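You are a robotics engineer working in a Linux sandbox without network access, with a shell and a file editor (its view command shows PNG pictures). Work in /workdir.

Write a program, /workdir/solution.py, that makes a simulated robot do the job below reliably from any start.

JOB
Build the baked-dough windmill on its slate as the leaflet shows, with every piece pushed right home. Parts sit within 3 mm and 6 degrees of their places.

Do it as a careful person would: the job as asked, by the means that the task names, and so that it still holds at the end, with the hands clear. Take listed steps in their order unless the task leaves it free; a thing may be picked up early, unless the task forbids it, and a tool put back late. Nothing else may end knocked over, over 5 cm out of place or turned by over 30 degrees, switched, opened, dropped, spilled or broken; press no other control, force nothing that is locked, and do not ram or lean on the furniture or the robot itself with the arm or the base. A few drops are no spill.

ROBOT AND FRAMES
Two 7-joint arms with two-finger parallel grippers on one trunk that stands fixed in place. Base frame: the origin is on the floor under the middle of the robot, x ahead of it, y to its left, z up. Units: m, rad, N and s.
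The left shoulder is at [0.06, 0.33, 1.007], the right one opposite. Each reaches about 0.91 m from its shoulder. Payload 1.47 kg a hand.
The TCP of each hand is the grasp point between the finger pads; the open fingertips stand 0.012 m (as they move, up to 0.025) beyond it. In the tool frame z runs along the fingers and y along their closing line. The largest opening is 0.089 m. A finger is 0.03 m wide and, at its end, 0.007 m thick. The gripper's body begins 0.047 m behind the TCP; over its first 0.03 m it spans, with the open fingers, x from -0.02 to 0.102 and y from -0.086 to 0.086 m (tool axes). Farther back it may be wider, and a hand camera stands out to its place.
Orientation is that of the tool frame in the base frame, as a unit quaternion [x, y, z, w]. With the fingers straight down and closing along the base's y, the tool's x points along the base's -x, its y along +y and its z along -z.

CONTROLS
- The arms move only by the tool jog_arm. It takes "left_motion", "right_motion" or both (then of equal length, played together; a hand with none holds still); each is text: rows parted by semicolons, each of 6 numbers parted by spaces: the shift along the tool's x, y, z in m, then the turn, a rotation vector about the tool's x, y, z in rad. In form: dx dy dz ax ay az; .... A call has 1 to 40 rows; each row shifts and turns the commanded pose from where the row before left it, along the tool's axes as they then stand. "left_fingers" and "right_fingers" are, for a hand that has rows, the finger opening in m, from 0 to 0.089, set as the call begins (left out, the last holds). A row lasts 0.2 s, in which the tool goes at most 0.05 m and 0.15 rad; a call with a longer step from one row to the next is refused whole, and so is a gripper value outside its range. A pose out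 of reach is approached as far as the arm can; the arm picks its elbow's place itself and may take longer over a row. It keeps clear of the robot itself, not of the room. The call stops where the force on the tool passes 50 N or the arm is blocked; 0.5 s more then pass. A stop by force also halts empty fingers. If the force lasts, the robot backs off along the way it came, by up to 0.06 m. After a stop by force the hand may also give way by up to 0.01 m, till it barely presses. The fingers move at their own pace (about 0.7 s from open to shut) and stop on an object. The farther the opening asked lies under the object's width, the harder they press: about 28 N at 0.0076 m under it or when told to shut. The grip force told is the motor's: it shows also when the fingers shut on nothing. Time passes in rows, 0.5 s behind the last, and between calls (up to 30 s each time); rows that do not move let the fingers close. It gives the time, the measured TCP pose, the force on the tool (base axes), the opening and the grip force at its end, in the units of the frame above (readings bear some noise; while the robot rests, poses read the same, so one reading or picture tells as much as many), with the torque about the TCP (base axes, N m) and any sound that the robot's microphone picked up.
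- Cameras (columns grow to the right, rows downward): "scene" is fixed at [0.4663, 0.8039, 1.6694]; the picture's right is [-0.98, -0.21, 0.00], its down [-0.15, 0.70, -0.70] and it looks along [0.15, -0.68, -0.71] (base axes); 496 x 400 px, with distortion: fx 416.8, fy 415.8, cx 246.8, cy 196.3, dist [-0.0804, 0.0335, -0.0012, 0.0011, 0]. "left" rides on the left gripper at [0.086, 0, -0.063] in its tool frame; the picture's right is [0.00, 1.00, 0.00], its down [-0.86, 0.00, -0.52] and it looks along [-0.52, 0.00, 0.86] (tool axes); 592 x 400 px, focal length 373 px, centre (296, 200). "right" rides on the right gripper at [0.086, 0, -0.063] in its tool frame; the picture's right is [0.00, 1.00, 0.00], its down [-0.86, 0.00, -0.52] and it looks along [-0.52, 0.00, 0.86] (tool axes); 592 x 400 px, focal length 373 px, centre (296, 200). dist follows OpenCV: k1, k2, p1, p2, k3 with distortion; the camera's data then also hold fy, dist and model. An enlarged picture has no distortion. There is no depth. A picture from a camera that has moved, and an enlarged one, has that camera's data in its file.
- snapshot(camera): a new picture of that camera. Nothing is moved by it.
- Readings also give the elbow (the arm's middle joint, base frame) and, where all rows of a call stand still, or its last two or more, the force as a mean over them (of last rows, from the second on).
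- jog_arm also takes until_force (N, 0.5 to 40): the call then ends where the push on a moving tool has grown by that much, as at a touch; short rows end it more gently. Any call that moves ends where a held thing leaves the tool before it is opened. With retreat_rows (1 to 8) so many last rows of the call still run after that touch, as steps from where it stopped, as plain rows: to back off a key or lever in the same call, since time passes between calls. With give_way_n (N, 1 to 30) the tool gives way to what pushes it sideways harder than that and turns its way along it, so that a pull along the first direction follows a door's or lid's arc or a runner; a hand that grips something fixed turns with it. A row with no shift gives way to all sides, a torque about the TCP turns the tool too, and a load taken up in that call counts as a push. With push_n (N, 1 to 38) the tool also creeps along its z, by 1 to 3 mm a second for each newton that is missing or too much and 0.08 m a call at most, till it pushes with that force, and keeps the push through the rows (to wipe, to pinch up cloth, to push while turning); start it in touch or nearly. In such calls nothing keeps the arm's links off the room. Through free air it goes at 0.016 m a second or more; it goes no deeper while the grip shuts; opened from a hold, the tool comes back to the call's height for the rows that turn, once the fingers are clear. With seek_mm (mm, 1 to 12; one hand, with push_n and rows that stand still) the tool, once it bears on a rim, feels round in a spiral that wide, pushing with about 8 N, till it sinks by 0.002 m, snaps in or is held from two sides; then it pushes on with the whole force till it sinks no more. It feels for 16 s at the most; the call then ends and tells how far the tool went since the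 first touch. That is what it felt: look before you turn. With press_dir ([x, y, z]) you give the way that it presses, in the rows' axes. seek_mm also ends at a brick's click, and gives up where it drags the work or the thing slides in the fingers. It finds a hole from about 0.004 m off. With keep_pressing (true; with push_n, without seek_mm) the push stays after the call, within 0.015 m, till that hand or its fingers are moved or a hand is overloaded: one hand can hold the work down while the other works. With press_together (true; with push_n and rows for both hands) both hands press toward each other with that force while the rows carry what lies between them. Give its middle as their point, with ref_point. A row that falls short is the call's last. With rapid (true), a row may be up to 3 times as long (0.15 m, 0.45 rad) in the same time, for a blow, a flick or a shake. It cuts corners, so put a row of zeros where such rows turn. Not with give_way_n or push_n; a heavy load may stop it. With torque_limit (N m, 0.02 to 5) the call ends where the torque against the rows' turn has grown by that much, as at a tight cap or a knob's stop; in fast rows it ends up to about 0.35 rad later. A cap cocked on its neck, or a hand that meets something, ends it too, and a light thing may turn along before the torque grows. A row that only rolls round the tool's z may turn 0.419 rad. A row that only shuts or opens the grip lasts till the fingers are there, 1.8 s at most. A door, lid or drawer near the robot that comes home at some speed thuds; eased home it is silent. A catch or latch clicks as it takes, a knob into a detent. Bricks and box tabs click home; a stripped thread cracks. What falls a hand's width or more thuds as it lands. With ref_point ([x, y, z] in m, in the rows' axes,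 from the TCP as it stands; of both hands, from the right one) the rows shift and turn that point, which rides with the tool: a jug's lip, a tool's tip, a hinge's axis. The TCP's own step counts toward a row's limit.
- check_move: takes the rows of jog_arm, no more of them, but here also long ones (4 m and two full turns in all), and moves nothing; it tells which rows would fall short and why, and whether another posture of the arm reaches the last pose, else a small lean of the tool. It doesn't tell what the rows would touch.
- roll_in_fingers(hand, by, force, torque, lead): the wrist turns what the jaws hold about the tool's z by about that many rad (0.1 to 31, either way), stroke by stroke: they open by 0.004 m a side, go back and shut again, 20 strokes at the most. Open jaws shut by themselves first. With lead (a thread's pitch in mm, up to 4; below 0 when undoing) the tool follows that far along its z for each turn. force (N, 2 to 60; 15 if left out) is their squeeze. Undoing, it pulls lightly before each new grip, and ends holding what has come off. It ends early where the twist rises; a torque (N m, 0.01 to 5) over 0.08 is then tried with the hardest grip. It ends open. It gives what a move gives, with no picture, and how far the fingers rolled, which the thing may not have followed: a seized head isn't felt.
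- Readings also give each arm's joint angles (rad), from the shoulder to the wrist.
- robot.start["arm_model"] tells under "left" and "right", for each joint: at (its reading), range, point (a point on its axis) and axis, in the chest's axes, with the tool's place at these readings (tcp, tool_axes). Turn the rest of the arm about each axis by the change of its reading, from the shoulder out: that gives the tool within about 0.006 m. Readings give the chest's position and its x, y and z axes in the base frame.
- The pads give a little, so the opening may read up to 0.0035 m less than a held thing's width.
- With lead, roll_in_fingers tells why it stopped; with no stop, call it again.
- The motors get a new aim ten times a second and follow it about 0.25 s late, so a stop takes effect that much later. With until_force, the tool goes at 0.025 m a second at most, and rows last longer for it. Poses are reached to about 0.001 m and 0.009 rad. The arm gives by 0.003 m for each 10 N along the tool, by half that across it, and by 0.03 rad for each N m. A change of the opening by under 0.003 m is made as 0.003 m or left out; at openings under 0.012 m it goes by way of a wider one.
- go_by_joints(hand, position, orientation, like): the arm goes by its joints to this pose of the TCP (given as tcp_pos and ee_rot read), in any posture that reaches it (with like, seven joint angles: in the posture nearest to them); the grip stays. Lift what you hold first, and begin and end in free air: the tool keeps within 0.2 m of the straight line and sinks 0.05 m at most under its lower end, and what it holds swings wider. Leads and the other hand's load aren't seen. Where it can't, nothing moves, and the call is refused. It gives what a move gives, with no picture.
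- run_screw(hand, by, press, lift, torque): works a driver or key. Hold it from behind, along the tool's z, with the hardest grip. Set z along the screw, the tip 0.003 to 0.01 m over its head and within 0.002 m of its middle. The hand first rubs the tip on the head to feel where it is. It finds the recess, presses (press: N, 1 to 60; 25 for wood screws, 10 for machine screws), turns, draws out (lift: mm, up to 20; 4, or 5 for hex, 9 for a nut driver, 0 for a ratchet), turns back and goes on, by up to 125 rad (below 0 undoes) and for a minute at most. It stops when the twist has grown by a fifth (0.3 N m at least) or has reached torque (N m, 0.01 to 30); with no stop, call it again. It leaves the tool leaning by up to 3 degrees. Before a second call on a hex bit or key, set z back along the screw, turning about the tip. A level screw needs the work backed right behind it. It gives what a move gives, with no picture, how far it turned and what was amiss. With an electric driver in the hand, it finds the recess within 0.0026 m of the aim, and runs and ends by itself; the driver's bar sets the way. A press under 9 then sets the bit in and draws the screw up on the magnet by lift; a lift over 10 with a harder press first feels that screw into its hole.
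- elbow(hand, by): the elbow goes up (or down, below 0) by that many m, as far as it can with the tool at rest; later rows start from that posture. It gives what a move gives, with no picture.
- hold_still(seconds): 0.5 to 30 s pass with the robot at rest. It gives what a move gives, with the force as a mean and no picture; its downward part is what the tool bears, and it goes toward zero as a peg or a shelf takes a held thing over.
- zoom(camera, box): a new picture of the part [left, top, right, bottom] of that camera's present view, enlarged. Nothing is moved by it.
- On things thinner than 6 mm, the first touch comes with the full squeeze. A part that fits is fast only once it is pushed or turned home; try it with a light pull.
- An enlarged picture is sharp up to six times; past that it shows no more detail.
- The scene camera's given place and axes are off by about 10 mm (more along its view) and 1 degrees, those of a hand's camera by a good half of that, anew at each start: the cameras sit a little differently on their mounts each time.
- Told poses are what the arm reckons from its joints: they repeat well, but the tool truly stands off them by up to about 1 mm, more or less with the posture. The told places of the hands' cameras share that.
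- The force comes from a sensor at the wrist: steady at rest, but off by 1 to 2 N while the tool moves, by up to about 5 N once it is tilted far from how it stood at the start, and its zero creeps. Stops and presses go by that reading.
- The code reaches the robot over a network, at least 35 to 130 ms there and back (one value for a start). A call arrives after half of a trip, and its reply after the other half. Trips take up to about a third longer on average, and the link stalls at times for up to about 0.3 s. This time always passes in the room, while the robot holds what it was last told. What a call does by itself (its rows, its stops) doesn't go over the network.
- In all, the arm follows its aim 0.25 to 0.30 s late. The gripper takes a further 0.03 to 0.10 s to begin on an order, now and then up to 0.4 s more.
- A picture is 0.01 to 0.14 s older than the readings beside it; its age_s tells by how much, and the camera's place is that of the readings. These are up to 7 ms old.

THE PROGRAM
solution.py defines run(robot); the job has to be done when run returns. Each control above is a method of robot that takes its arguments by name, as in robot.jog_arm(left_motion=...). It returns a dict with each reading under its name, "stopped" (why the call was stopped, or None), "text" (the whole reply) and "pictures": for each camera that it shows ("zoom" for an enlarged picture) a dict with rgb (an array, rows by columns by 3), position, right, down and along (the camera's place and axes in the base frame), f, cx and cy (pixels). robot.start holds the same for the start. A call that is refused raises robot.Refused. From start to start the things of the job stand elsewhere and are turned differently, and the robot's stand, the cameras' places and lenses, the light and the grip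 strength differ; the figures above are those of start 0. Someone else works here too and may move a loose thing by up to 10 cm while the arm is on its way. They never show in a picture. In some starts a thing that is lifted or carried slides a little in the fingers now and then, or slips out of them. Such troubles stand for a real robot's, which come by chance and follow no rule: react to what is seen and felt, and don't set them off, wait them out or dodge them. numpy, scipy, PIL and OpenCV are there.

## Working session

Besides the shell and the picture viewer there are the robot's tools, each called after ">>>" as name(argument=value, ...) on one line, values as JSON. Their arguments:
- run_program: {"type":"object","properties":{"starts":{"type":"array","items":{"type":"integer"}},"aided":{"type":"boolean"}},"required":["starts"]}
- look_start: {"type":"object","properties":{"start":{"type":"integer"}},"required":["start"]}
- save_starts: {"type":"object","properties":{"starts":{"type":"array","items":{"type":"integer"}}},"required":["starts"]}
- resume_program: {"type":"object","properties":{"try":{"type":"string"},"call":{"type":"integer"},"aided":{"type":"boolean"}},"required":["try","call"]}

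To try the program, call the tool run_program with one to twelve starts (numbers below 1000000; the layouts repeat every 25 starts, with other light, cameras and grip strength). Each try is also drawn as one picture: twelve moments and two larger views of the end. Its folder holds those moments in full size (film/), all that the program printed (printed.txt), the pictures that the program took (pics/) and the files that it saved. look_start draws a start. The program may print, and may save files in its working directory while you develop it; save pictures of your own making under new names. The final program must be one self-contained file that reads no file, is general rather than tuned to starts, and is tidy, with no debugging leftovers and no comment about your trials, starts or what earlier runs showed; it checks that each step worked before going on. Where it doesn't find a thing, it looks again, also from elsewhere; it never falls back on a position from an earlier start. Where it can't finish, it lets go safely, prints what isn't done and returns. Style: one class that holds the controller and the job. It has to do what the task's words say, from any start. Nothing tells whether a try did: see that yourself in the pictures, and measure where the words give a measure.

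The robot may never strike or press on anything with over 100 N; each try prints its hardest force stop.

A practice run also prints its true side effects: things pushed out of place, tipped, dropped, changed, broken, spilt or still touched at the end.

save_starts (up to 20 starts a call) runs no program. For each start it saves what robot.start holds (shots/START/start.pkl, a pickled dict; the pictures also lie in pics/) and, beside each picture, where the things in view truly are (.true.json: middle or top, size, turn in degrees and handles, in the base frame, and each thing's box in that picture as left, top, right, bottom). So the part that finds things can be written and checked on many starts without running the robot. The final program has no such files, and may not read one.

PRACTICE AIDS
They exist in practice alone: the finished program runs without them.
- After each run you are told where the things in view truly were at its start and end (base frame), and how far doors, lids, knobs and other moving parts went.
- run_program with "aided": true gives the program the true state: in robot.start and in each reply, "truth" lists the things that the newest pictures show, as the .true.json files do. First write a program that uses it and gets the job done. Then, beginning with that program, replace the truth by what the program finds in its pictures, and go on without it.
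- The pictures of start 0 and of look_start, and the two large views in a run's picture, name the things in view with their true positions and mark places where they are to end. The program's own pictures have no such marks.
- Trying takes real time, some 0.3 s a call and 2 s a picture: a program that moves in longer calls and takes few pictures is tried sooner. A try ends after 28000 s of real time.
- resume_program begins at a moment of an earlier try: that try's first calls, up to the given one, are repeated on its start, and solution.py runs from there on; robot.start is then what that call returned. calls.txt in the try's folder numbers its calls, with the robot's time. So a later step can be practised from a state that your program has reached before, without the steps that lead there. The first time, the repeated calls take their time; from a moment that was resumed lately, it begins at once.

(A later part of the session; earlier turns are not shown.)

```bash
cd /workdir; for d in runs/030_*; do echo == $d; grep -hE "END|!!|leant|Traceback" $d/log.txt | cut -c1-200; grep GAUGE $d/log.txt | tail -1 | cut -c1-300; done
```

```text
== runs/030_start227
 651  1481s    !! gauge the tower does not show well
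 651  1481s   !! plumb the tower does not show well
 721  1626s  END 20 real 3263
 718  1610s    GAUGE [ 0.3 -0.6]  gal -0.0,0.4 lar 0.3,1.0 med 1.1,0.2 sma 1.0,-0.2 roo 0.5,-0.1 fin -0.0,-0.4 axl 0.5,-1.0 dar 0.5,0.2 lig 0.5,-1.1 hub 0.5,-1.3 [1.9s]
== runs/030_start231
 701  1583s  END 20 real 3022
 698  1567s    GAUGE [-0.1 -0.1]  gal 0.3,-0.3 lar 1.0,-0.3 med 0.8,-1.0 sma 0.8,-0.7 roo 0.1,-0.8 fin 0.2,-0.7 axl 0.1,0.2 dar 0.1,-0.2 lig 0.1,0.2 hub 0.1,0.9 [1.9s]
== runs/030_start234
 471  1090s    !! close_on the axle is not between the fingers
 471  1090s   !! pick the axle is not between the fingers
 773  1689s  END 20 real 3376
 770  1672s    GAUGE [1.1 0.1]  gal 0.5,0.0 lar 0.6,-0.0 med 0.9,-0.1 sma 0.9,0.7 roo 1.0,0.7 fin 1.8,0.5 axl 1.0,0.1 dar 1.0,-0.3 lig 1.0,-0.2 hub 1.0,-0.2 [2.1s]
== runs/030_start236
 385   948s    !! travel the roof slipped out
 385   948s   !! insert the roof slipped out
 413  1038s   !! pick the roof slipped out
 763  1802s  END 20 real 3257
 760  1786s    GAUGE [0.4 1.1]  gal 0.4,0.1 lar 0.5,-0.3 med 0.9,-0.1 sma -0.0,0.3 roo 0.4,0.3 fin 0.8,0.8 axl 0.4,1.5 dar 0.4,1.3 lig 0.4,1.1 hub 0.4,1.7 [2.0s]
== runs/030_start237
 348   835s    !! close_on the medium storey is not between the fingers
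 348   835s   !! pick the medium storey is not between the fingers
 361   875s    !! close_on the medium storey could not be reached by the fingers
 361   875s   !! pick the medium storey could not be reached by the fingers
 663  1552s    !! travel the light sail slipped out
 663  1552s   !! insert the light sail slipped out
 790  1804s  END 20 real 3282
 787  1788s    GAUGE [0.9 0.3]  gal -0.6,-0.6 lar 0.3,-0.6 med 0.7,0.2 sma 0.8,0.5 roo 0.8,0.8 fin 1.3,0.2 axl 0.8,0.4 dar 0.8,0.1 lig 0.8,-0.1 hub 0.8,0.4 [2.0s]
== runs/030_start238
 363   902s    !! close_on the medium storey is not between the fingers
 363   902s   !! pick the medium storey is not between the fingers
 796  1789s  END 20 real 3315
 793  1774s    GAUGE [ 1.  -0.8]  gal 0.5,0.5 lar 0.8,1.1 med 1.9,-0.5 sma 0.8,0.1 roo 1.1,0.5 fin 1.5,-0.3 axl 1.1,-0.8 dar 1.1,-1.4 lig 1.1,-1.5 hub 1.1,-1.3 [1.9s]
== runs/030_start239
 259   636s    !! travel the picket fence slipped out
 259   636s   !! insert the picket fence slipped out
 323   798s    !! travel the gallery deck slipped out
 323   798s   !! insert the gallery deck slipped out
 795  1863s  END 20 real 3665
 792  1847s    GAUGE [ 0.2 -0.1]  gal 1.1,0.5 lar 1.5,0.9 med 1.2,0.7 sma 0.8,0.4 roo 0.2,0.0 fin 0.7,-0.3 axl 0.2,0.5 dar 0.2,-0.2 lig 0.2,-0.2 hub 0.2,-0.4 [1.7s]
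== runs/030_start240
 136   363s    !! close_on the flour sack could not be reached by the fingers
 136   363s   !! pick the flour sack could not be reached by the fingers
 765  1856s  END 20 real 3580
 762  1840s    GAUGE [0.8 0.8]  gal 0.3,1.0 lar 0.6,1.1 med 0.7,-0.1 sma 0.5,-0.1 roo 0.8,-0.3 fin 1.4,0.1 axl 0.8,0.6 dar 0.8,0.9 lig 0.8,1.4 hub 0.8,1.8 [2.0s]
== runs/030_start241
 717  1598s  END 20 real 2950
 714  1582s    GAUGE [ 0.9 -1.2]  gal 1.6,0.5 lar 1.8,0.3 med 2.1,-0.5 sma 1.0,-0.7 roo 1.1,-0.4 fin 1.1,-0.7 axl 1.1,-0.9 dar 1.1,-1.6 lig 1.1,-1.5 hub 1.1,-1.9 [1.9s]
== runs/030_start243
 214   517s   !! insert the doorstep or its seat does not look as it should
 242   599s   !! insert the doorstep slipped out
 791  1840s  END 20 real 3490
 788  1824s    GAUGE [1.1 0.1]  gal 0.1,0.7 lar 1.1,0.7 med 1.9,-0.1 sma 0.6,-0.5 roo 1.1,-0.5 fin 1.3,0.0 axl 1.1,0.2 dar 1.1,-0.2 lig 1.1,0.3 hub 1.1,0.7 [1.8s]
```

View /workdir/runs/030_start236/film.png

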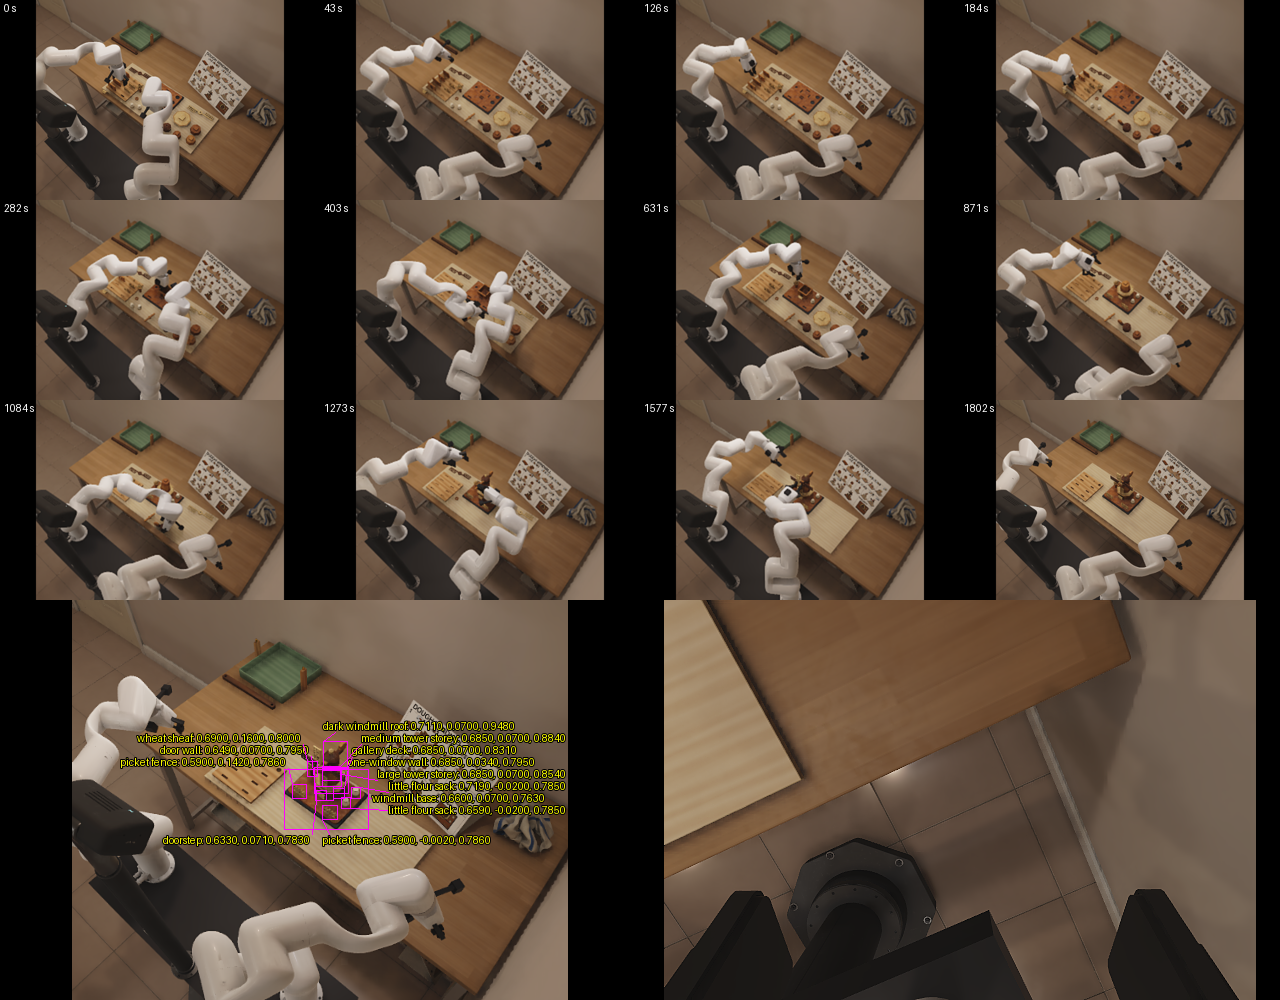

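```bash
cd /workdir && grep -n -i "doorstep" runs/030_start236/log.txt | cut -c1-220; awk '$1>=150 && $1<=230' runs/030_start236/log.txt | cut -c1-220 | head -70
```

```text
22:  39   102s  hunt doorstep 0.74 [415.6 447.9 750.9]  [0.8s]
119: 181   465s  ==== MOUNT doorstep real 777
120: 181   465s   route doorstep left REST 2.2 w 36 z src [-0.27, -0.02, -0.96] dst [0.13, -0.22, -0.97] [2.4s]
121: 186   490s     spot doorstep 0.7 moved [1.5 0.6]  [0.0s]
125: 194   511s    let go doorstep [0.0, -0.5, 0.3] by force [489.5 113.4 761.3]
126: 196   515s   route doorstep right final 5.83 w 36 z src [0.25, -0.43, -0.87] dst [0.87, 0.0, -0.5] [0.0s]
127: 201   533s     spot doorstep 0.68 moved [0.6 0.6]  [0.0s]
131: 210   556s     reg2/8 mill 0.63 [-0.2 -0.2  0.5][-0.  -0.1  0.1] | doorstep 0.77 [ 0.2  0.1 -0.9][-0.1 -0.  -0.1] 
132: 210   556s     reg2/28 mill 0.63 [-0.2 -0.2  0.5][-0.  -0.1  0.1] | doorstep 0.77 [ 0.2  0.1 -0.9][-0.1 -0.  -0.1] 
135: 212   566s    let go doorstep [-3.8, 3.7, 3.3] by force [631.1  71.9 777.7]
136: 218   570s     reg4/8 mill 0.72 [ 0.6 -0.1 -0.5][-0.1 -0.2 -0. ] | doorstep 0.41 [-0.9 -0.7  0.3][-3.4 -0.2 -4.3] 
137: 218   570s     reg4/28 mill 0.72 [ 0.5 -0.1 -0.5][-0.1 -0.2 -0. ] | doorstep 0.42 [-1.8  0.3  1.3][0.6 0.3 0.1] 
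138: 218   570s    VERIFIED doorstep  local [ -0.3 -28.8   2.2]
 151   403s     reg2/8 mill 0.50 [ 0.1 -0.7 -0.6][0.1 0.2 0. ] | flour sack 0.78 [-0.1 -0.  -0.7][-0.   0.2  0.1] 
 151   403s     reg2/28 mill 0.50 [ 0.1 -0.7 -0.6][0.1 0.2 0. ] | flour sack 0.77 [-0.1 -0.  -0.6][-0.   0.2  0.1] 
 151   403s    short [-0.2 -1.  28.7] [ 0.4  0.2 -0.2] [5.  7.8] home [717.5 -19.  762.3] [0.5s]
 153   409s    free  [719.  -19.7 805.3] F [-1.9, 0.8, 4.8] M [-0.23, -0.04, -0.05]
 153   409s    let go flour sack [-1.9, 0.8, 4.8] None [718.6 -18.  784.9]
 159   413s     reg4/8 mill 0.58 [-0.  -0.5 -1. ][-0.1  0.2  0.1] | flour sack 0.79 [0.7 0.4 1.1][-0.3  1.   0.7] 
 159   413s     reg4/28 mill 0.58 [-0.  -0.5 -1. ][-0.1  0.2  0.1] | flour sack 0.79 [0.7 0.4 1.1][-0.2  1.   0.6] 
 159   413s    VERIFIED flour sack  local [89.6 58.7 10.9]
 159   413s  ==== MOUNT flour sack real 688
 159   413s   route flour sack right final 1.16 w 30 z src [0.0, -0.0, -1.0] dst [-0.0, -0.0, -1.0] [1.3s]
 163   431s     spot flour sack 0.66 moved [0.7 0.2]  [0.0s]
 165   436s     free  [451.4 186.1 792.5] F [-0.4, 0.9, -0.2] M [-0.15, -0.06, 0.01]
 168   440s   picked None o 0.0283 F 6.8 [0.2s]
 171   456s    watch ['right', 'left'] [ 0.9 -0.2 -0.3] [0.5s]
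 173   456s     reg2/8 mill 0.55 [ 0.1 -0.5 -0.1][ 0.4  0.1 -0.3] | flour sack 0.75 [ 0.7 -0.1 -0.7][-0.   0.3  0. ] 
 173   456s     reg2/28 mill 0.55 [ 0.1 -0.5 -0.1][ 0.4  0.1 -0.3] | flour sack 0.75 [ 0.7 -0.1 -0.7][-0.   0.3  0. ] 
 173   456s    short [-0.2 -0.1 28.2] [ 0.1 -0.   0.4] [5.5 7.5] home [656.9 -19.5 762.7] [0.6s]
 175   461s    free  [658.6 -21.  804.7] F [-1.5, 0.3, 3.7] M [-0.18, -0.02, 0.0]
 175   461s    let go flour sack [-1.5, 0.3, 3.7] None [658.3 -19.4 785.1]
 181   465s     reg4/8 mill 0.58 [ 0.1 -0.9 -0.6][0.3 0.1 0. ] | flour sack 0.80 [0.7 0.1 1.2][-0.1  0.1 -1. ] 
 181   465s     reg4/28 mill 0.58 [ 0.1 -0.9 -0.6][ 0.3  0.2 -0. ] | flour sack 0.80 [0.7 0.1 1.2][-0.1  0.1 -1. ] 
 181   465s    VERIFIED flour sack  local [89.9 -1.3 10.9]
 181   465s  ==== MOUNT doorstep real 777
 181   465s   route doorstep left REST 2.2 w 36 z src [-0.27, -0.02, -0.96] dst [0.13, -0.22, -0.97] [2.4s]
 186   490s     spot doorstep 0.7 moved [1.5 0.6]  [0.0s]
 188   495s     free  [409.5 447.1 769.7] F [0.3, -0.4, 0.5] M [0.07, 0.01, 0.0]
 191   500s   picked None o 0.0343 F 7.2 [0.3s]
 194   511s    STOP  [492.3 108.8 781.7] F [0.0, -0.5, 0.3] M [0.09, -0.01, 0.0]
 194   511s    let go doorstep [0.0, -0.5, 0.3] by force [489.5 113.4 761.3]
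 196   515s   route doorstep right final 5.83 w 36 z src [0.25, -0.43, -0.87] dst [0.87, 0.0, -0.5] [0.0s]
 201   533s     spot doorstep 0.68 moved [0.6 0.6]  [0.0s]
 203   538s     free  [477.3 133.9 780.1] F [-1.6, 1.7, 1.2] M [-0.14, -0.14, 0.03]
 206   543s   picked None o 0.0343 F 7.6 [0.3s]
 208   556s    watch ['right', 'left'] [-0.2 -0.9 -0.4] [0.4s]
 210   556s     reg2/8 mill 0.63 [-0.2 -0.2  0.5][-0.  -0.1  0.1] | doorstep 0.77 [ 0.2  0.1 -0.9][-0.1 -0.  -0.1] 
 210   556s     reg2/28 mill 0.63 [-0.2 -0.2  0.5][-0.  -0.1  0.1] | doorstep 0.77 [ 0.2  0.1 -0.9][-0.1 -0.  -0.1] 
 210   556s    short [-0.1 -0.5 70.5] [-0.4 -0.1 -0.1] [6.3 7.7] home [634.8  71.4 773.8] [0.6s]
 212   566s    STOP  [611.4  70.3 802.5] F [-3.8, 3.7, 3.3] M [-0.25, 0.1, -0.5]
 212   566s    let go doorstep [-3.8, 3.7, 3.3] by force [631.1  71.9 777.7]
 218   570s     reg4/8 mill 0.72 [ 0.6 -0.1 -0.5][-0.1 -0.2 -0. ] | doorstep 0.41 [-0.9 -0.7  0.3][-3.4 -0.2 -4.3] 
 218   570s     reg4/28 mill 0.72 [ 0.5 -0.1 -0.5][-0.1 -0.2 -0. ] | doorstep 0.42 [-1.8  0.3  1.3][0.6 0.3 0.1] 
 218   570s    VERIFIED doorstep  local [ -0.3 -28.8   2.2]
 218   570s  ==== MOUNT wheat sheaf real 966
 218   570s   route wheat sheaf left final 0.61 w 40 z src [-0.0, 0.01, -1.0] dst [-0.0, 0.0, -1.0] [0.1s]
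 222   585s     spot wheat sheaf 0.6 moved [1.2 0.3]  [0.0s]
 224   590s     free  [589.1 235.8 833.4] F [0.2, -0.5, 0.0] M [0.09, 0.02, 0.02]
 227   594s   picked None o 0.0379 F 4.1 [0.2s]
 230   610s    watch ['left', 'right'] [ 0.7  0.6 -0.4] [0.5s]
```

```bash
cd /workdir && sed -n 690,1075p src/g_main.py
```

```text
        self.let_go(hand)
        thing.frame = goal
        if self.settled(thing) is goal:
            thing.mark = 0

    def draw_out(self, thing):
        """Draws a piece that offers no hold some way into the open, with the fingertips on top of it."""
        form, middle = thing.form, self.middle(thing)
        cloud, skin = self.near(middle, thing), apply(thing.frame, form.skin)
        top = skin[np.argmax(skin[:, 2] - length((skin - middle)[:, :2]))]
        ways = 0.04 * unit(SPHERE[238:262] * [1, 1, 0]) + RANDOM.normal(size=(24, 3)) * [0.01, 0.01, 0]
        way = max(ways, key=lambda way: sum(nearness(form, shifted(thing.frame, share * way + 3 * MM * Z), cloud) for share in (0.2, 0.4, 0.7, 1)))
        tools = [pose(top + 8 * MM * Z) @ upright(-along) @ spin(Z, roll) @ spin(X, 180) @ pose(-Z * tip(0))
                 for along, roll in product(SPHERE[SPHERE[:, 2] < -0.6], range(0, 360, 45))]
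        costs = np.array(self.efforts(np.array(tools), way + LIFT * Z)) + 3 * np.array(tools)[:, 2, 2]
        for side, index in zip(*np.unravel_index(np.argsort(costs, axis=None)[:np.isfinite(costs).sum()], costs.shape)):
            hand, tool, shut = HANDS[side], tools[index], gripper(4, 4)
            stages = (tool @ BACK_OFF, tool, shifted(tool, -8 * MM * Z), shifted(tool, way - 8 * MM * Z))
            if all(min(nearness(shut, stage, cloud), self.headroom(shut, stage)) > 2 * MM for stage in stages):
                self.park(OTHER[hand])
                self.travel(hand, tool @ BACK_OFF, 4 * MM)
                self.glide(hand, tool, 0.01)
                self.glide(hand, shifted(tool, -12 * MM * Z), MM, until_force=2.5)
                self.glide(hand, shifted(self.tool(hand), way), 3 * MM, until_force=6)
                self.glide(hand, shifted(self.tool(hand), 8 * MM * Z) @ BACK_OFF, 0.01)
                thing.frame = shifted(thing.frame, way / 2)
                break
        self.lose(thing, 'offered no hold where it lay')

    def slides(self, fit, thing):
        """The likeliest poses of a piece that may have slid or twisted between the fingers, by the pictures of a fit."""
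        kind, pivot, others = thing.kind, self.tool(thing.hand) @ pose(Z * 0.012), self.screens(thing)

        def varied(frame, count, spread):
            moves = RANDOM.normal(size=(count, 6)) * spread
            return pivot @ pose(moves[:, :3], moves[:, 3:]) @ inv(pivot) @ frame

        guesses = [frame for _, frame in search(fit.views, kind, varied(thing.frame, 10000, SLID), [2 * MM] * 3 + [0.05] * 3, others)]
        guesses, fits = [*guesses, *varied(thing.frame, 16, TWISTED)], []
        for share in (1, 0.6, 0.3):
            fits += [refine(fit.views, kind.form, guess, [2 * MM] * 3 + [0.04] * 3, (12 * share + 2, 6 * share + 2, 3, 2), others) for guess in guesses]
            fits.sort(key=lambda found: -found[1])
            guesses = [guess for frame, *_ in fits[:2] for guess in varied(frame, 6, share * TWISTED)]
        return [frame for frame, *_ in fits[:2]]

    def sight(self, eyes, thing, goal, seat, last=None, engaged=False):
        """Fits a held piece and its seat to new pictures, going on from the last fit if that still serves; None if they do not show.

        The fit tells the tool pose at which the piece would be home, the axes of its seat, and how far that itself stands out.
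        """
        parent, hand, held, rim = seat.parent, thing.hand, thing.frame, self.rim(thing, seat)
        views = [self.look(eye, (rim + self.middle(thing)) / 2, 0.12) for eye in eyes]
        if thing.kind.wheel:
            views.append(self.look(hand, self.middle(thing), 0.06))
        things, leeways = [thing], [IN_HAND]
        if parent is not self.base:
            things, leeways = [thing, parent], [IN_HAND, SEATED if parent.frame[2, 2] > 0.5 else HUNG]
        fits = [self.register(views, rim, things, leeways, 8, last)] if last else []
        if not last or max(np.subtract(last.marks, fits[0].marks)) > 0.1:
            fits += [self.register(views, rim, things, leeways, sweep) for sweep in (8, 28)]
            best = max(fits, key=lambda fit: sum(fit.marks))
            for thing.frame in self.slides(best, thing) if not engaged and best.marks[1] < CLEAR else ():
                fits += [self.register(views, rim, things, leeways, sweep) for sweep in (8, 28)]
        fit = max(fits, key=lambda fit: sum(fit.marks) - np.dot((15, 0.6), offset(thing.kind, fit.frames[0], held)))
        thing.frame, thing.grasp = fit.start, inv(self.tool(hand)) @ fit.start
        found = (fit.moved @ parent.frame if parent is self.base else fit.frames[1]) @ seat.place
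        play = (found - fit.moved @ parent.frame @ seat.place)[:3, 3]
        fit.home = shifted(fit.moved @ goal, play) @ inv(fit.frames[0]) @ self.tool(hand)
        fit.axes, fit.slack = found[:3, :3], max(0, play @ found[:3, 2])
        return fit if min(fit.marks) > FOUND else None

    def rim(self, thing, seat):
        """Where a piece first meets its seat."""
        return apply(seat.parent.frame @ seat.place, Z * (seat.depth + min(0, thing.form.corners[:, 2].min())))

    def short_of(self, thing, fit):
        """By what shift and turn, in the axes of its seat, a held piece is off its place."""
        return (miss((fit.home @ thing.grasp)[None], thing.frame[None])[0].reshape(2, 3) @ fit.axes).ravel()

    def line_up(self, eyes, thing, goal, seat, aside):
        """Brings a held piece just before its seat, a little shifted and turned aside; gives the last fit.

        A level push that misses would shift the tower, so it takes a sure fit; a little less so each time that the piece is taken anew.
        """
        fit, level = None, goal[2, 2] ** 2 < 0.5
        needed = SURE - 0.03 * thing.doubts if level else FOUND
        for _ in range(5):
            fit = self.sight(eyes, thing, goal, seat, fit if fit and fit.marks[1] > needed else None)
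            if not fit:
                self.base.mark = 0
                raise RuntimeError(f'the {thing.name} or its seat does not look as it should')
            fit.home = nudged(fit.home, (fit.home @ thing.grasp)[:3, 3], aside)
            error, sure = self.short_of(thing, fit), fit.marks[1] > needed
            self.glide(thing.hand, shifted(fit.home, fit.axes[:, 2] * (seat.depth + (6 * MM if sure else 12 * MM))), 6 * MM)
            if sure and length(error[:2]) < (0.8 if level else 1.5) * MM and length(error[3:]) < 0.02:
                break
        if not sure:
            thing.doubts += 1
            raise RuntimeError(f'the {thing.name} does not show well enough in the hand')
        return fit

    def lower_in(self, thing, seat, fit):
        """Presses a piece down into its seat; tells whether it may be let go.

        The grip narrows a socket, so a piece that has one only comes down the last of the way as the fingers open.
        """
        self.glide(thing.hand, shifted(fit.home, fit.axes[:, 2] * -3 * MM), 2 * MM, until_force=7 if seat.parent is self.base else 4)
        return self.short_of(thing, fit)[2] < (seat.depth + MM if thing.form.holes else 3 * MM)

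    def slide_in(self, eyes, thing, goal, seat, fit):
        """Pushes a piece level into its seat; tells whether it is home.

        The tower tips under a push that is too light to be felt on the move, so the hand goes by stages and feels and looks between them.
        """
        hand, axis, seen, allowed = thing.hand, fit.axes[:, 2], fit, 0
        calm = self.felt(hand)
        heights = [seat.depth - 4.5 * MM, *np.linspace(seat.depth - 7.5 * MM, 3 * MM, round(seat.depth / 0.005))]
        for stage, height in enumerate(heights):
            if not self.glide(hand, shifted(fit.home, axis * (height - allowed)), 2 * MM, until_force=4):
                return False
            push = (self.felt(hand) - calm) @ axis / TIPPING
            latest = self.sight(eyes, thing, goal, seat, seen, engaged=True)
            seen = latest or seen
            yielded = (fit.home - seen.home)[:3, 3] @ axis
            shifts = not latest or latest.marks[0] < fit.marks[0] - 0.22 or push + (yielded - allowed) / (3.5 * MM) > 1 or yielded > 5 * MM
            if shifts and (height > heights[-1] or push > 0.5):
                return False
            allowed = yielded if stage else 0
        self.glide(hand, shifted(fit.home, -axis * (np.clip(allowed + seen.slack, -MM, 4 * MM) + 0.5 * MM)), MM, until_force=4)
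        return True

    def felt(self, hand):
        self.now = self.robot.hold_still(seconds=1)
        return np.array(self.now[hand + '_force'])

    def insert(self, thing, goal, seat):
        """Brings a held piece before its seat, lines it up by both cameras and pushes it home.

        A level one is aimed a little high, as an axle lifts easily; one on the tower toward a line just before its axis,
        so that the play does not add up when the sails are pushed on. The tries end early where they make the seat give way.
        """
        hand, ideal = thing.hand, seat.parent.frame @ seat.place
        level, lean = ideal[2, 2] < 0.5, (apply(self.base.frame, TOWER - 0.5 * MM * Y) - ideal[:3, 3]) * [1, 1, 0]
        bias = Z * 0.3 * MM if level else np.clip(0.6 * lean, -0.6 * MM, 0.6 * MM) * (length(lean) < 0.01)
        self.travel(hand, shifted(goal, ideal[:3, 2] * (seat.depth + HOVER)) @ inv(thing.grasp))
        eyes, first = self.watch(hand, thing, self.rim(thing, seat)), None
        for count, (*aside, turn) in enumerate(DITHER):
            shift = ideal[:3, :2] @ aside if count > 1 else bias
            fit = self.line_up(eyes, thing, goal, seat, np.append(shift, ideal[:3, 2] * turn / thing.form.radius))
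            first = first or fit
            if level and ((first.home - fit.home)[:3, 3] @ fit.axes[:, 2] > 3.5 * MM or fit.marks[0] < first.marks[0] - 0.15):
                break
            self.jolted = level
            if self.slide_in(eyes, thing, goal, seat, fit) if level else self.lower_in(thing, seat, fit):
                self.let_go(hand)
                thing.frame, thing.seat = ideal, seat
                return self.verify(thing, eyes)
            self.glide(hand, shifted(self.tool(hand), fit.axes[:, 2] * (seat.depth + 10 * MM - self.short_of(thing, fit)[2])), 3 * MM)
        raise RuntimeError(f'the {thing.name} does not go in')

    def sits(self, thing, views):
        """Whether pictures show a piece where it should be on the mill, and the pose that they show."""
        fit = max((self.register(views, self.middle(thing), [thing], [LOOSE], sweep) for sweep in (8, 28)), key=lambda fit: sum(fit.marks))
        frame, thing.mark = inv(fit.moved) @ fit.frames[0], fit.marks[1]
        shift, angle = offset(thing.kind, frame, thing.frame)
        return thing.mark > FOUND and shift < 2.5 * MM and angle < 4 * DEG + 1.5 * MM / thing.form.radius, frame

    def verify(self, thing, eyes):
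        """Checks that a piece that was let go sits right, if need be from more sides."""
        good, frame = self.sits(thing, [self.look(eye, self.middle(thing), field) for eye in eyes for field in (0.12, 1)])
        if not good:
            views = self.study(thing, 0.15)
            good, frame = self.sits(thing, views) if views else (good, frame)
        if not good:
            thing.frame = frame
            raise RuntimeError(f'the {thing.name} does not sit right')
        self.note(thing, frame)

    def note(self, thing, frame):
        """Takes a piece to be home in its seat, and as far aside within its play as a fitted pose tells."""
        ideal = thing.seat.parent.frame @ thing.seat.place
        thing.frame = ideal @ pose((apply(inv(ideal) @ frame, thing.form.middle) - thing.form.middle) * [1, 1, 0])

    def due(self, thing):
        """Where a built piece would be if no joint had play."""
        return self.due(thing.seat.parent) @ thing.seat.place if thing.seat else thing.frame

    def fit_tower(self, views, about, tower):
        """Fits the pieces of the tower where they were or, if that does not serve, from starts farther and farther back."""
        known, fits = [thing.frame for thing in tower], []
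        for frames in [known] + [[shifted(self.due(thing), back * MM * self.base.frame[:3, 1]) for thing in tower] for back in range(0, 14, 2)]:
            for thing, frame in zip(tower, frames):
                thing.frame = frame
            fits.append(self.register(views, about, tower, [LOOSE] * len(tower), 8))
            if fits[-1].marks[1] > 0.78 and min(fits[-1].marks[:6]) > CLEAR:
                break
        for thing, frame in zip(tower, known):
            thing.frame = frame
        return max(fits, key=lambda fit: 4 * fit.marks[0] + sum(fit.marks))

    def gauge(self):
        """Fits the tower piece by piece to a picture from each side; gives how far the roof and what it carries are off on average."""
        tower, target = [t for t in self.built if t.frame[2, 3] > self.base.frame[2, 3] + 0.03], apply(self.base.frame, TOWER + 0.09 * Z)
        self.park(HANDS[1])
        views = [self.look(hand, target, 0.3) for hand in HANDS if self.aim(hand, [target], 0.36, slanting(-50 * SIDE[hand], 60), but=self.things())]
        fit = len(views) == 2 and self.fit_tower(views, target, tower)
        if not fit or min(fit.marks[:6]) < FOUND:
            self.park(HANDS[0])
            raise RuntimeError('the tower does not show well')
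        offsets = []
        for thing, frame, mark in zip(tower, inv(fit.moved) @ np.array(fit.frames), fit.marks[1:]):
            seat = thing.seat.parent.frame @ thing.seat.place
            if mark < FOUND or ('storey' in thing.name and offset(thing.kind, frame, seat)[0] > 3 * MM):
                frame = seat
            self.note(thing, frame)
            offsets.append(apply(frame, thing.form.middle) - apply(self.due(thing), thing.form.middle))
        return np.mean(offsets[4:], axis=0) * [1, 1, 0]

    def place(self, thing, goal, station):
        if station.seat:
            self.insert(thing, goal, station.seat)
        else:
            self.set_down(thing, goal)

    def put_away(self, thing):
        """Lays a held piece on the board: in a steady stance if the hold allows one, else as it hangs."""
        side, grips = HANDS.index(thing.hand), holds(thing.kind)
        hold = length((grips.tools - inv(thing.grasp))[:, :3].reshape(-1, 12)).argmin()
        self.park(OTHER[thing.hand])
        for rest in sorted(self.rests(thing), key=lambda r: r.least[side, hold] + (5 if r.seat else 0)):
            while not self.probe(rest, side, hold):
                pass
            if np.isfinite(rest.least[side, hold]):
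                return self.place(thing, rest.frames[self.best_turn(rest, side, hold)], rest)
        self.abandon(thing)

    def abandon(self, thing):
        """Lowers a piece from the parked hand until it or the hand meets the board, and lets it go."""
        hand = thing.hand
        self.park(OTHER[hand])
        self.park(hand)
        for spot in self.free_spots(thing, 6):
            if self.reach(hand, shifted(self.tool(hand), [*spot, ABOVE_ALL + 2 * thing.form.radius] - self.middle(thing))):
                self.glide(hand, shifted(self.tool(hand), Z * (TABLE - self.middle(thing)[2])), 4 * MM, until_force=4)
                break
        self.let_go(hand)
        thing.mark = 0

    def clear_hands(self):
        """Draws empty hands back from whatever they are close to."""
        for hand in HANDS:
            if not self.load(hand) and next(self.room_at(hand, [self.tool(hand)], None))[0] < 0.015:
                self.let_go(hand)

    # ------------------------------------------------------------ the steps

    def persist(self, task, step, *arguments, tries=TRIES):
        """Tries a step, each time with empty hands, until it tells that it is done."""
        for _ in range(tries):
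            try:
                self.clear_hands()
                if self.base.mark < FOUND:
                    self.check_base()
                for thing in filter(None, map(self.load, HANDS)):
                    self.put_away(thing)
                if self.jolted:
                    self.set_upright()
                if step(*arguments):
                    return
            except (RuntimeError, self.robot.Refused) as trouble:
                print(f'Trying again: {trouble}.')
        raise RuntimeError(f'{task} did not work')

    def carry(self, thing, seat=None):
        """Takes a piece to its seat or to a rest on the way there, or without a seat out of the way; tells whether it has arrived.

        A hold with which that goes wrong costs more from then on.
        """
        self.make_sure_of(thing)
        plan = self.route(thing, seat) if seat else self.route_aside(thing)
        if not plan:
            self.draw_out(thing)
        thing.kind.holds.costs[plan.kin] += 1
        self.pick(thing, plan)
        self.place(thing, plan.goal, plan.target)
        thing.kind.holds.costs[plan.kin] -= 1
        return plan.target.seat is seat

    def askew(self):
        """By how many degrees the base has to turn for the mill to face the robot."""
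        return np.degrees(np.arctan2(-self.base.frame[1, 1], self.base.frame[0, 1]))

    def swivel(self, centre):
        """Draws the base to a spot and turns it by up to a quarter, with the fingers in two slots; tells whether it then faces the robot.

        The fingers lean to get in corner first, and are set upright for the turn.
        """
        base, end, turn = self.base, tip(IN_SLOTS), np.clip(self.askew(), -95, 95)
        erect = max(pose(TOWER + Z * (end - 7 * MM)) @ spin(Z, [0, 90, 180, 270]) @ spin(X, 180), key=lambda tool: (base.frame @ tool)[0, 0])
        leaning = erect @ pose([-7 * MM, 0, end + MM]) @ spin(Y, 25) @ pose([14.5 * MM, 0, -end])
        there = levelled(shifted(base.frame, [*(centre - base.frame[:2, 3]), 0]), base.frame[2, 3])
        turning = there @ spin(Z, [*np.linspace(0, turn, 26), turn - 3 * np.sign(turn)]) @ erect
        hand = min(HANDS, key=lambda h: effort(self.arms[h], np.array([base.frame @ leaning, *turning])).max())
        self.park(OTHER[hand])
        self.travel(hand, base.frame @ leaning @ BACK_OFF, IN_SLOTS)
        self.spot(base, [self.look(hand)])
        for aside in (0, 1.2, -1.2, 2.4, -2.4):
            goal = base.frame @ leaning @ at_mm(0, aside, 0)
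            self.glide(hand, shifted(goal, Z * 18 * MM))
            self.glide(hand, goal, 3 * MM, until_force=5)
            if self.tool(hand)[2, 3] < goal[2, 3] + 3 * MM:
                self.move(hand, np.vstack([straight(goal, there @ leaning, 4 * MM), straight(there @ leaning, there @ erect, 2 * MM), turning]))
                self.base_at(levelled(self.tool(hand) @ inv(erect), base.frame[2, 3]))
                break
        self.glide(hand, shifted(self.tool(hand), Z * 0.06), 6 * MM)
        self.check_base()
        return abs(self.askew()) < 15

    def face_base(self):
        """Turns a base that faces away, as the hands cannot reach round the mill; first clears the room for that."""
        if abs(self.askew()) > 15:
            spots = self.spots(0.005, self.base.frame[:3, 3], 0.12)
            spots = spots[spots[:, 0] + SWEEP < self.back() + 5 * MM]
            swept = np.array([KDTree(apply(t.frame, t.form.cloud)[:, :2]).query(spots)[0] < SWEEP for t in (self.rack, *self.pieces)])
            best = np.argmin([9, *(t.form.radius for t in self.pieces)] @ swept + 0.2 * length(spots - self.base.frame[:2, 3]))
            self.reserved = self.spots(0.01, spots[best], SWEEP)
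            for thing in compress(self.pieces, swept[1:, best]):
                self.persist(f'setting the {thing.name} aside', self.carry, thing)
            self.persist('turning the base', self.swivel, spots[best])
            self.reserved = self.reserved[:0]

    def plumb(self, roof):
        """Draws the tower upright by its roof where the play of its joints has added up; tells whether no more can be done about that.

        Until the mill is complete it is drawn a little to the front, as each piece that is pushed on takes it back.
        A hold on the fantail would turn the roof if it went sideways, so that serves only against a marked lean along the tail.
        """
        tail = roof.frame[:3, 1]
        lean = self.gauge() + (0.6 * MM * tail if len(self.built) <= len(self.pieces) else 0)
        station = length(lean) > UPRIGHT and self.station(roof, roof.frame, Z * MM, self.near(self.middle(roof), roof))
        plan = station and self.link(station, station, np.inf if abs(lean @ tail) > 1.6 * UPRIGHT else LAST_RESORT)
        if plan:
            self.close_on(roof, plan)
            self.glide(plan.hand, shifted(self.tool(plan.hand), -lean if plan.cost < LAST_RESORT else -(lean @ tail) * tail), 0.5 * MM)
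            self.let_go(plan.hand)
        return not plan

    def set_upright(self):
        self.jolted = False
        for roof in [t for t in self.built if t.name == 'roof']:
            with suppress(RuntimeError):
                self.persist('setting the tower upright', self.plumb, roof, tries=4)

    def mount(self, name, carrier, place, depth):
        """One step of the leaflet."""
        seat = SimpleNamespace(parent=next(t for t in self.built if t.name == carrier), place=place, depth=depth)
        spares = [t for t in self.pieces if t.name == name and not any(t is b for b in self.built)]
        thing = min(spares, key=lambda t: length(self.middle(t) - apply(seat.parent.frame, place[:3, 3])))
        self.persist(f'mounting the {name}', self.carry, thing, seat)
        self.built.append(thing)
        self.set_upright()

    def finish(self):
        """Leaves both hands empty and out of the way."""
        self.clear_hands()
        for hand in HANDS:
            if self.load(hand):
                self.abandon(self.load(hand))
            self.park(hand)

    def build(self):
        try:
            self.survey()
            self.face_base()
            for name, carrier, seat, depth in leaflet():
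                self.mount(name, carrier, seat, depth * MM)
        except (RuntimeError, self.robot.Refused) as trouble:
            print(f'Stopped: {trouble}. Not mounted: {", ".join(name for name, *_ in leaflet()[len(self.built) - 1:])}.')
        try:
            self.finish()
        except (RuntimeError, self.robot.Refused) as trouble:
            print(f'The hands could not be put away: {trouble}.')


def run(robot):
    Windmill(robot).build()
```

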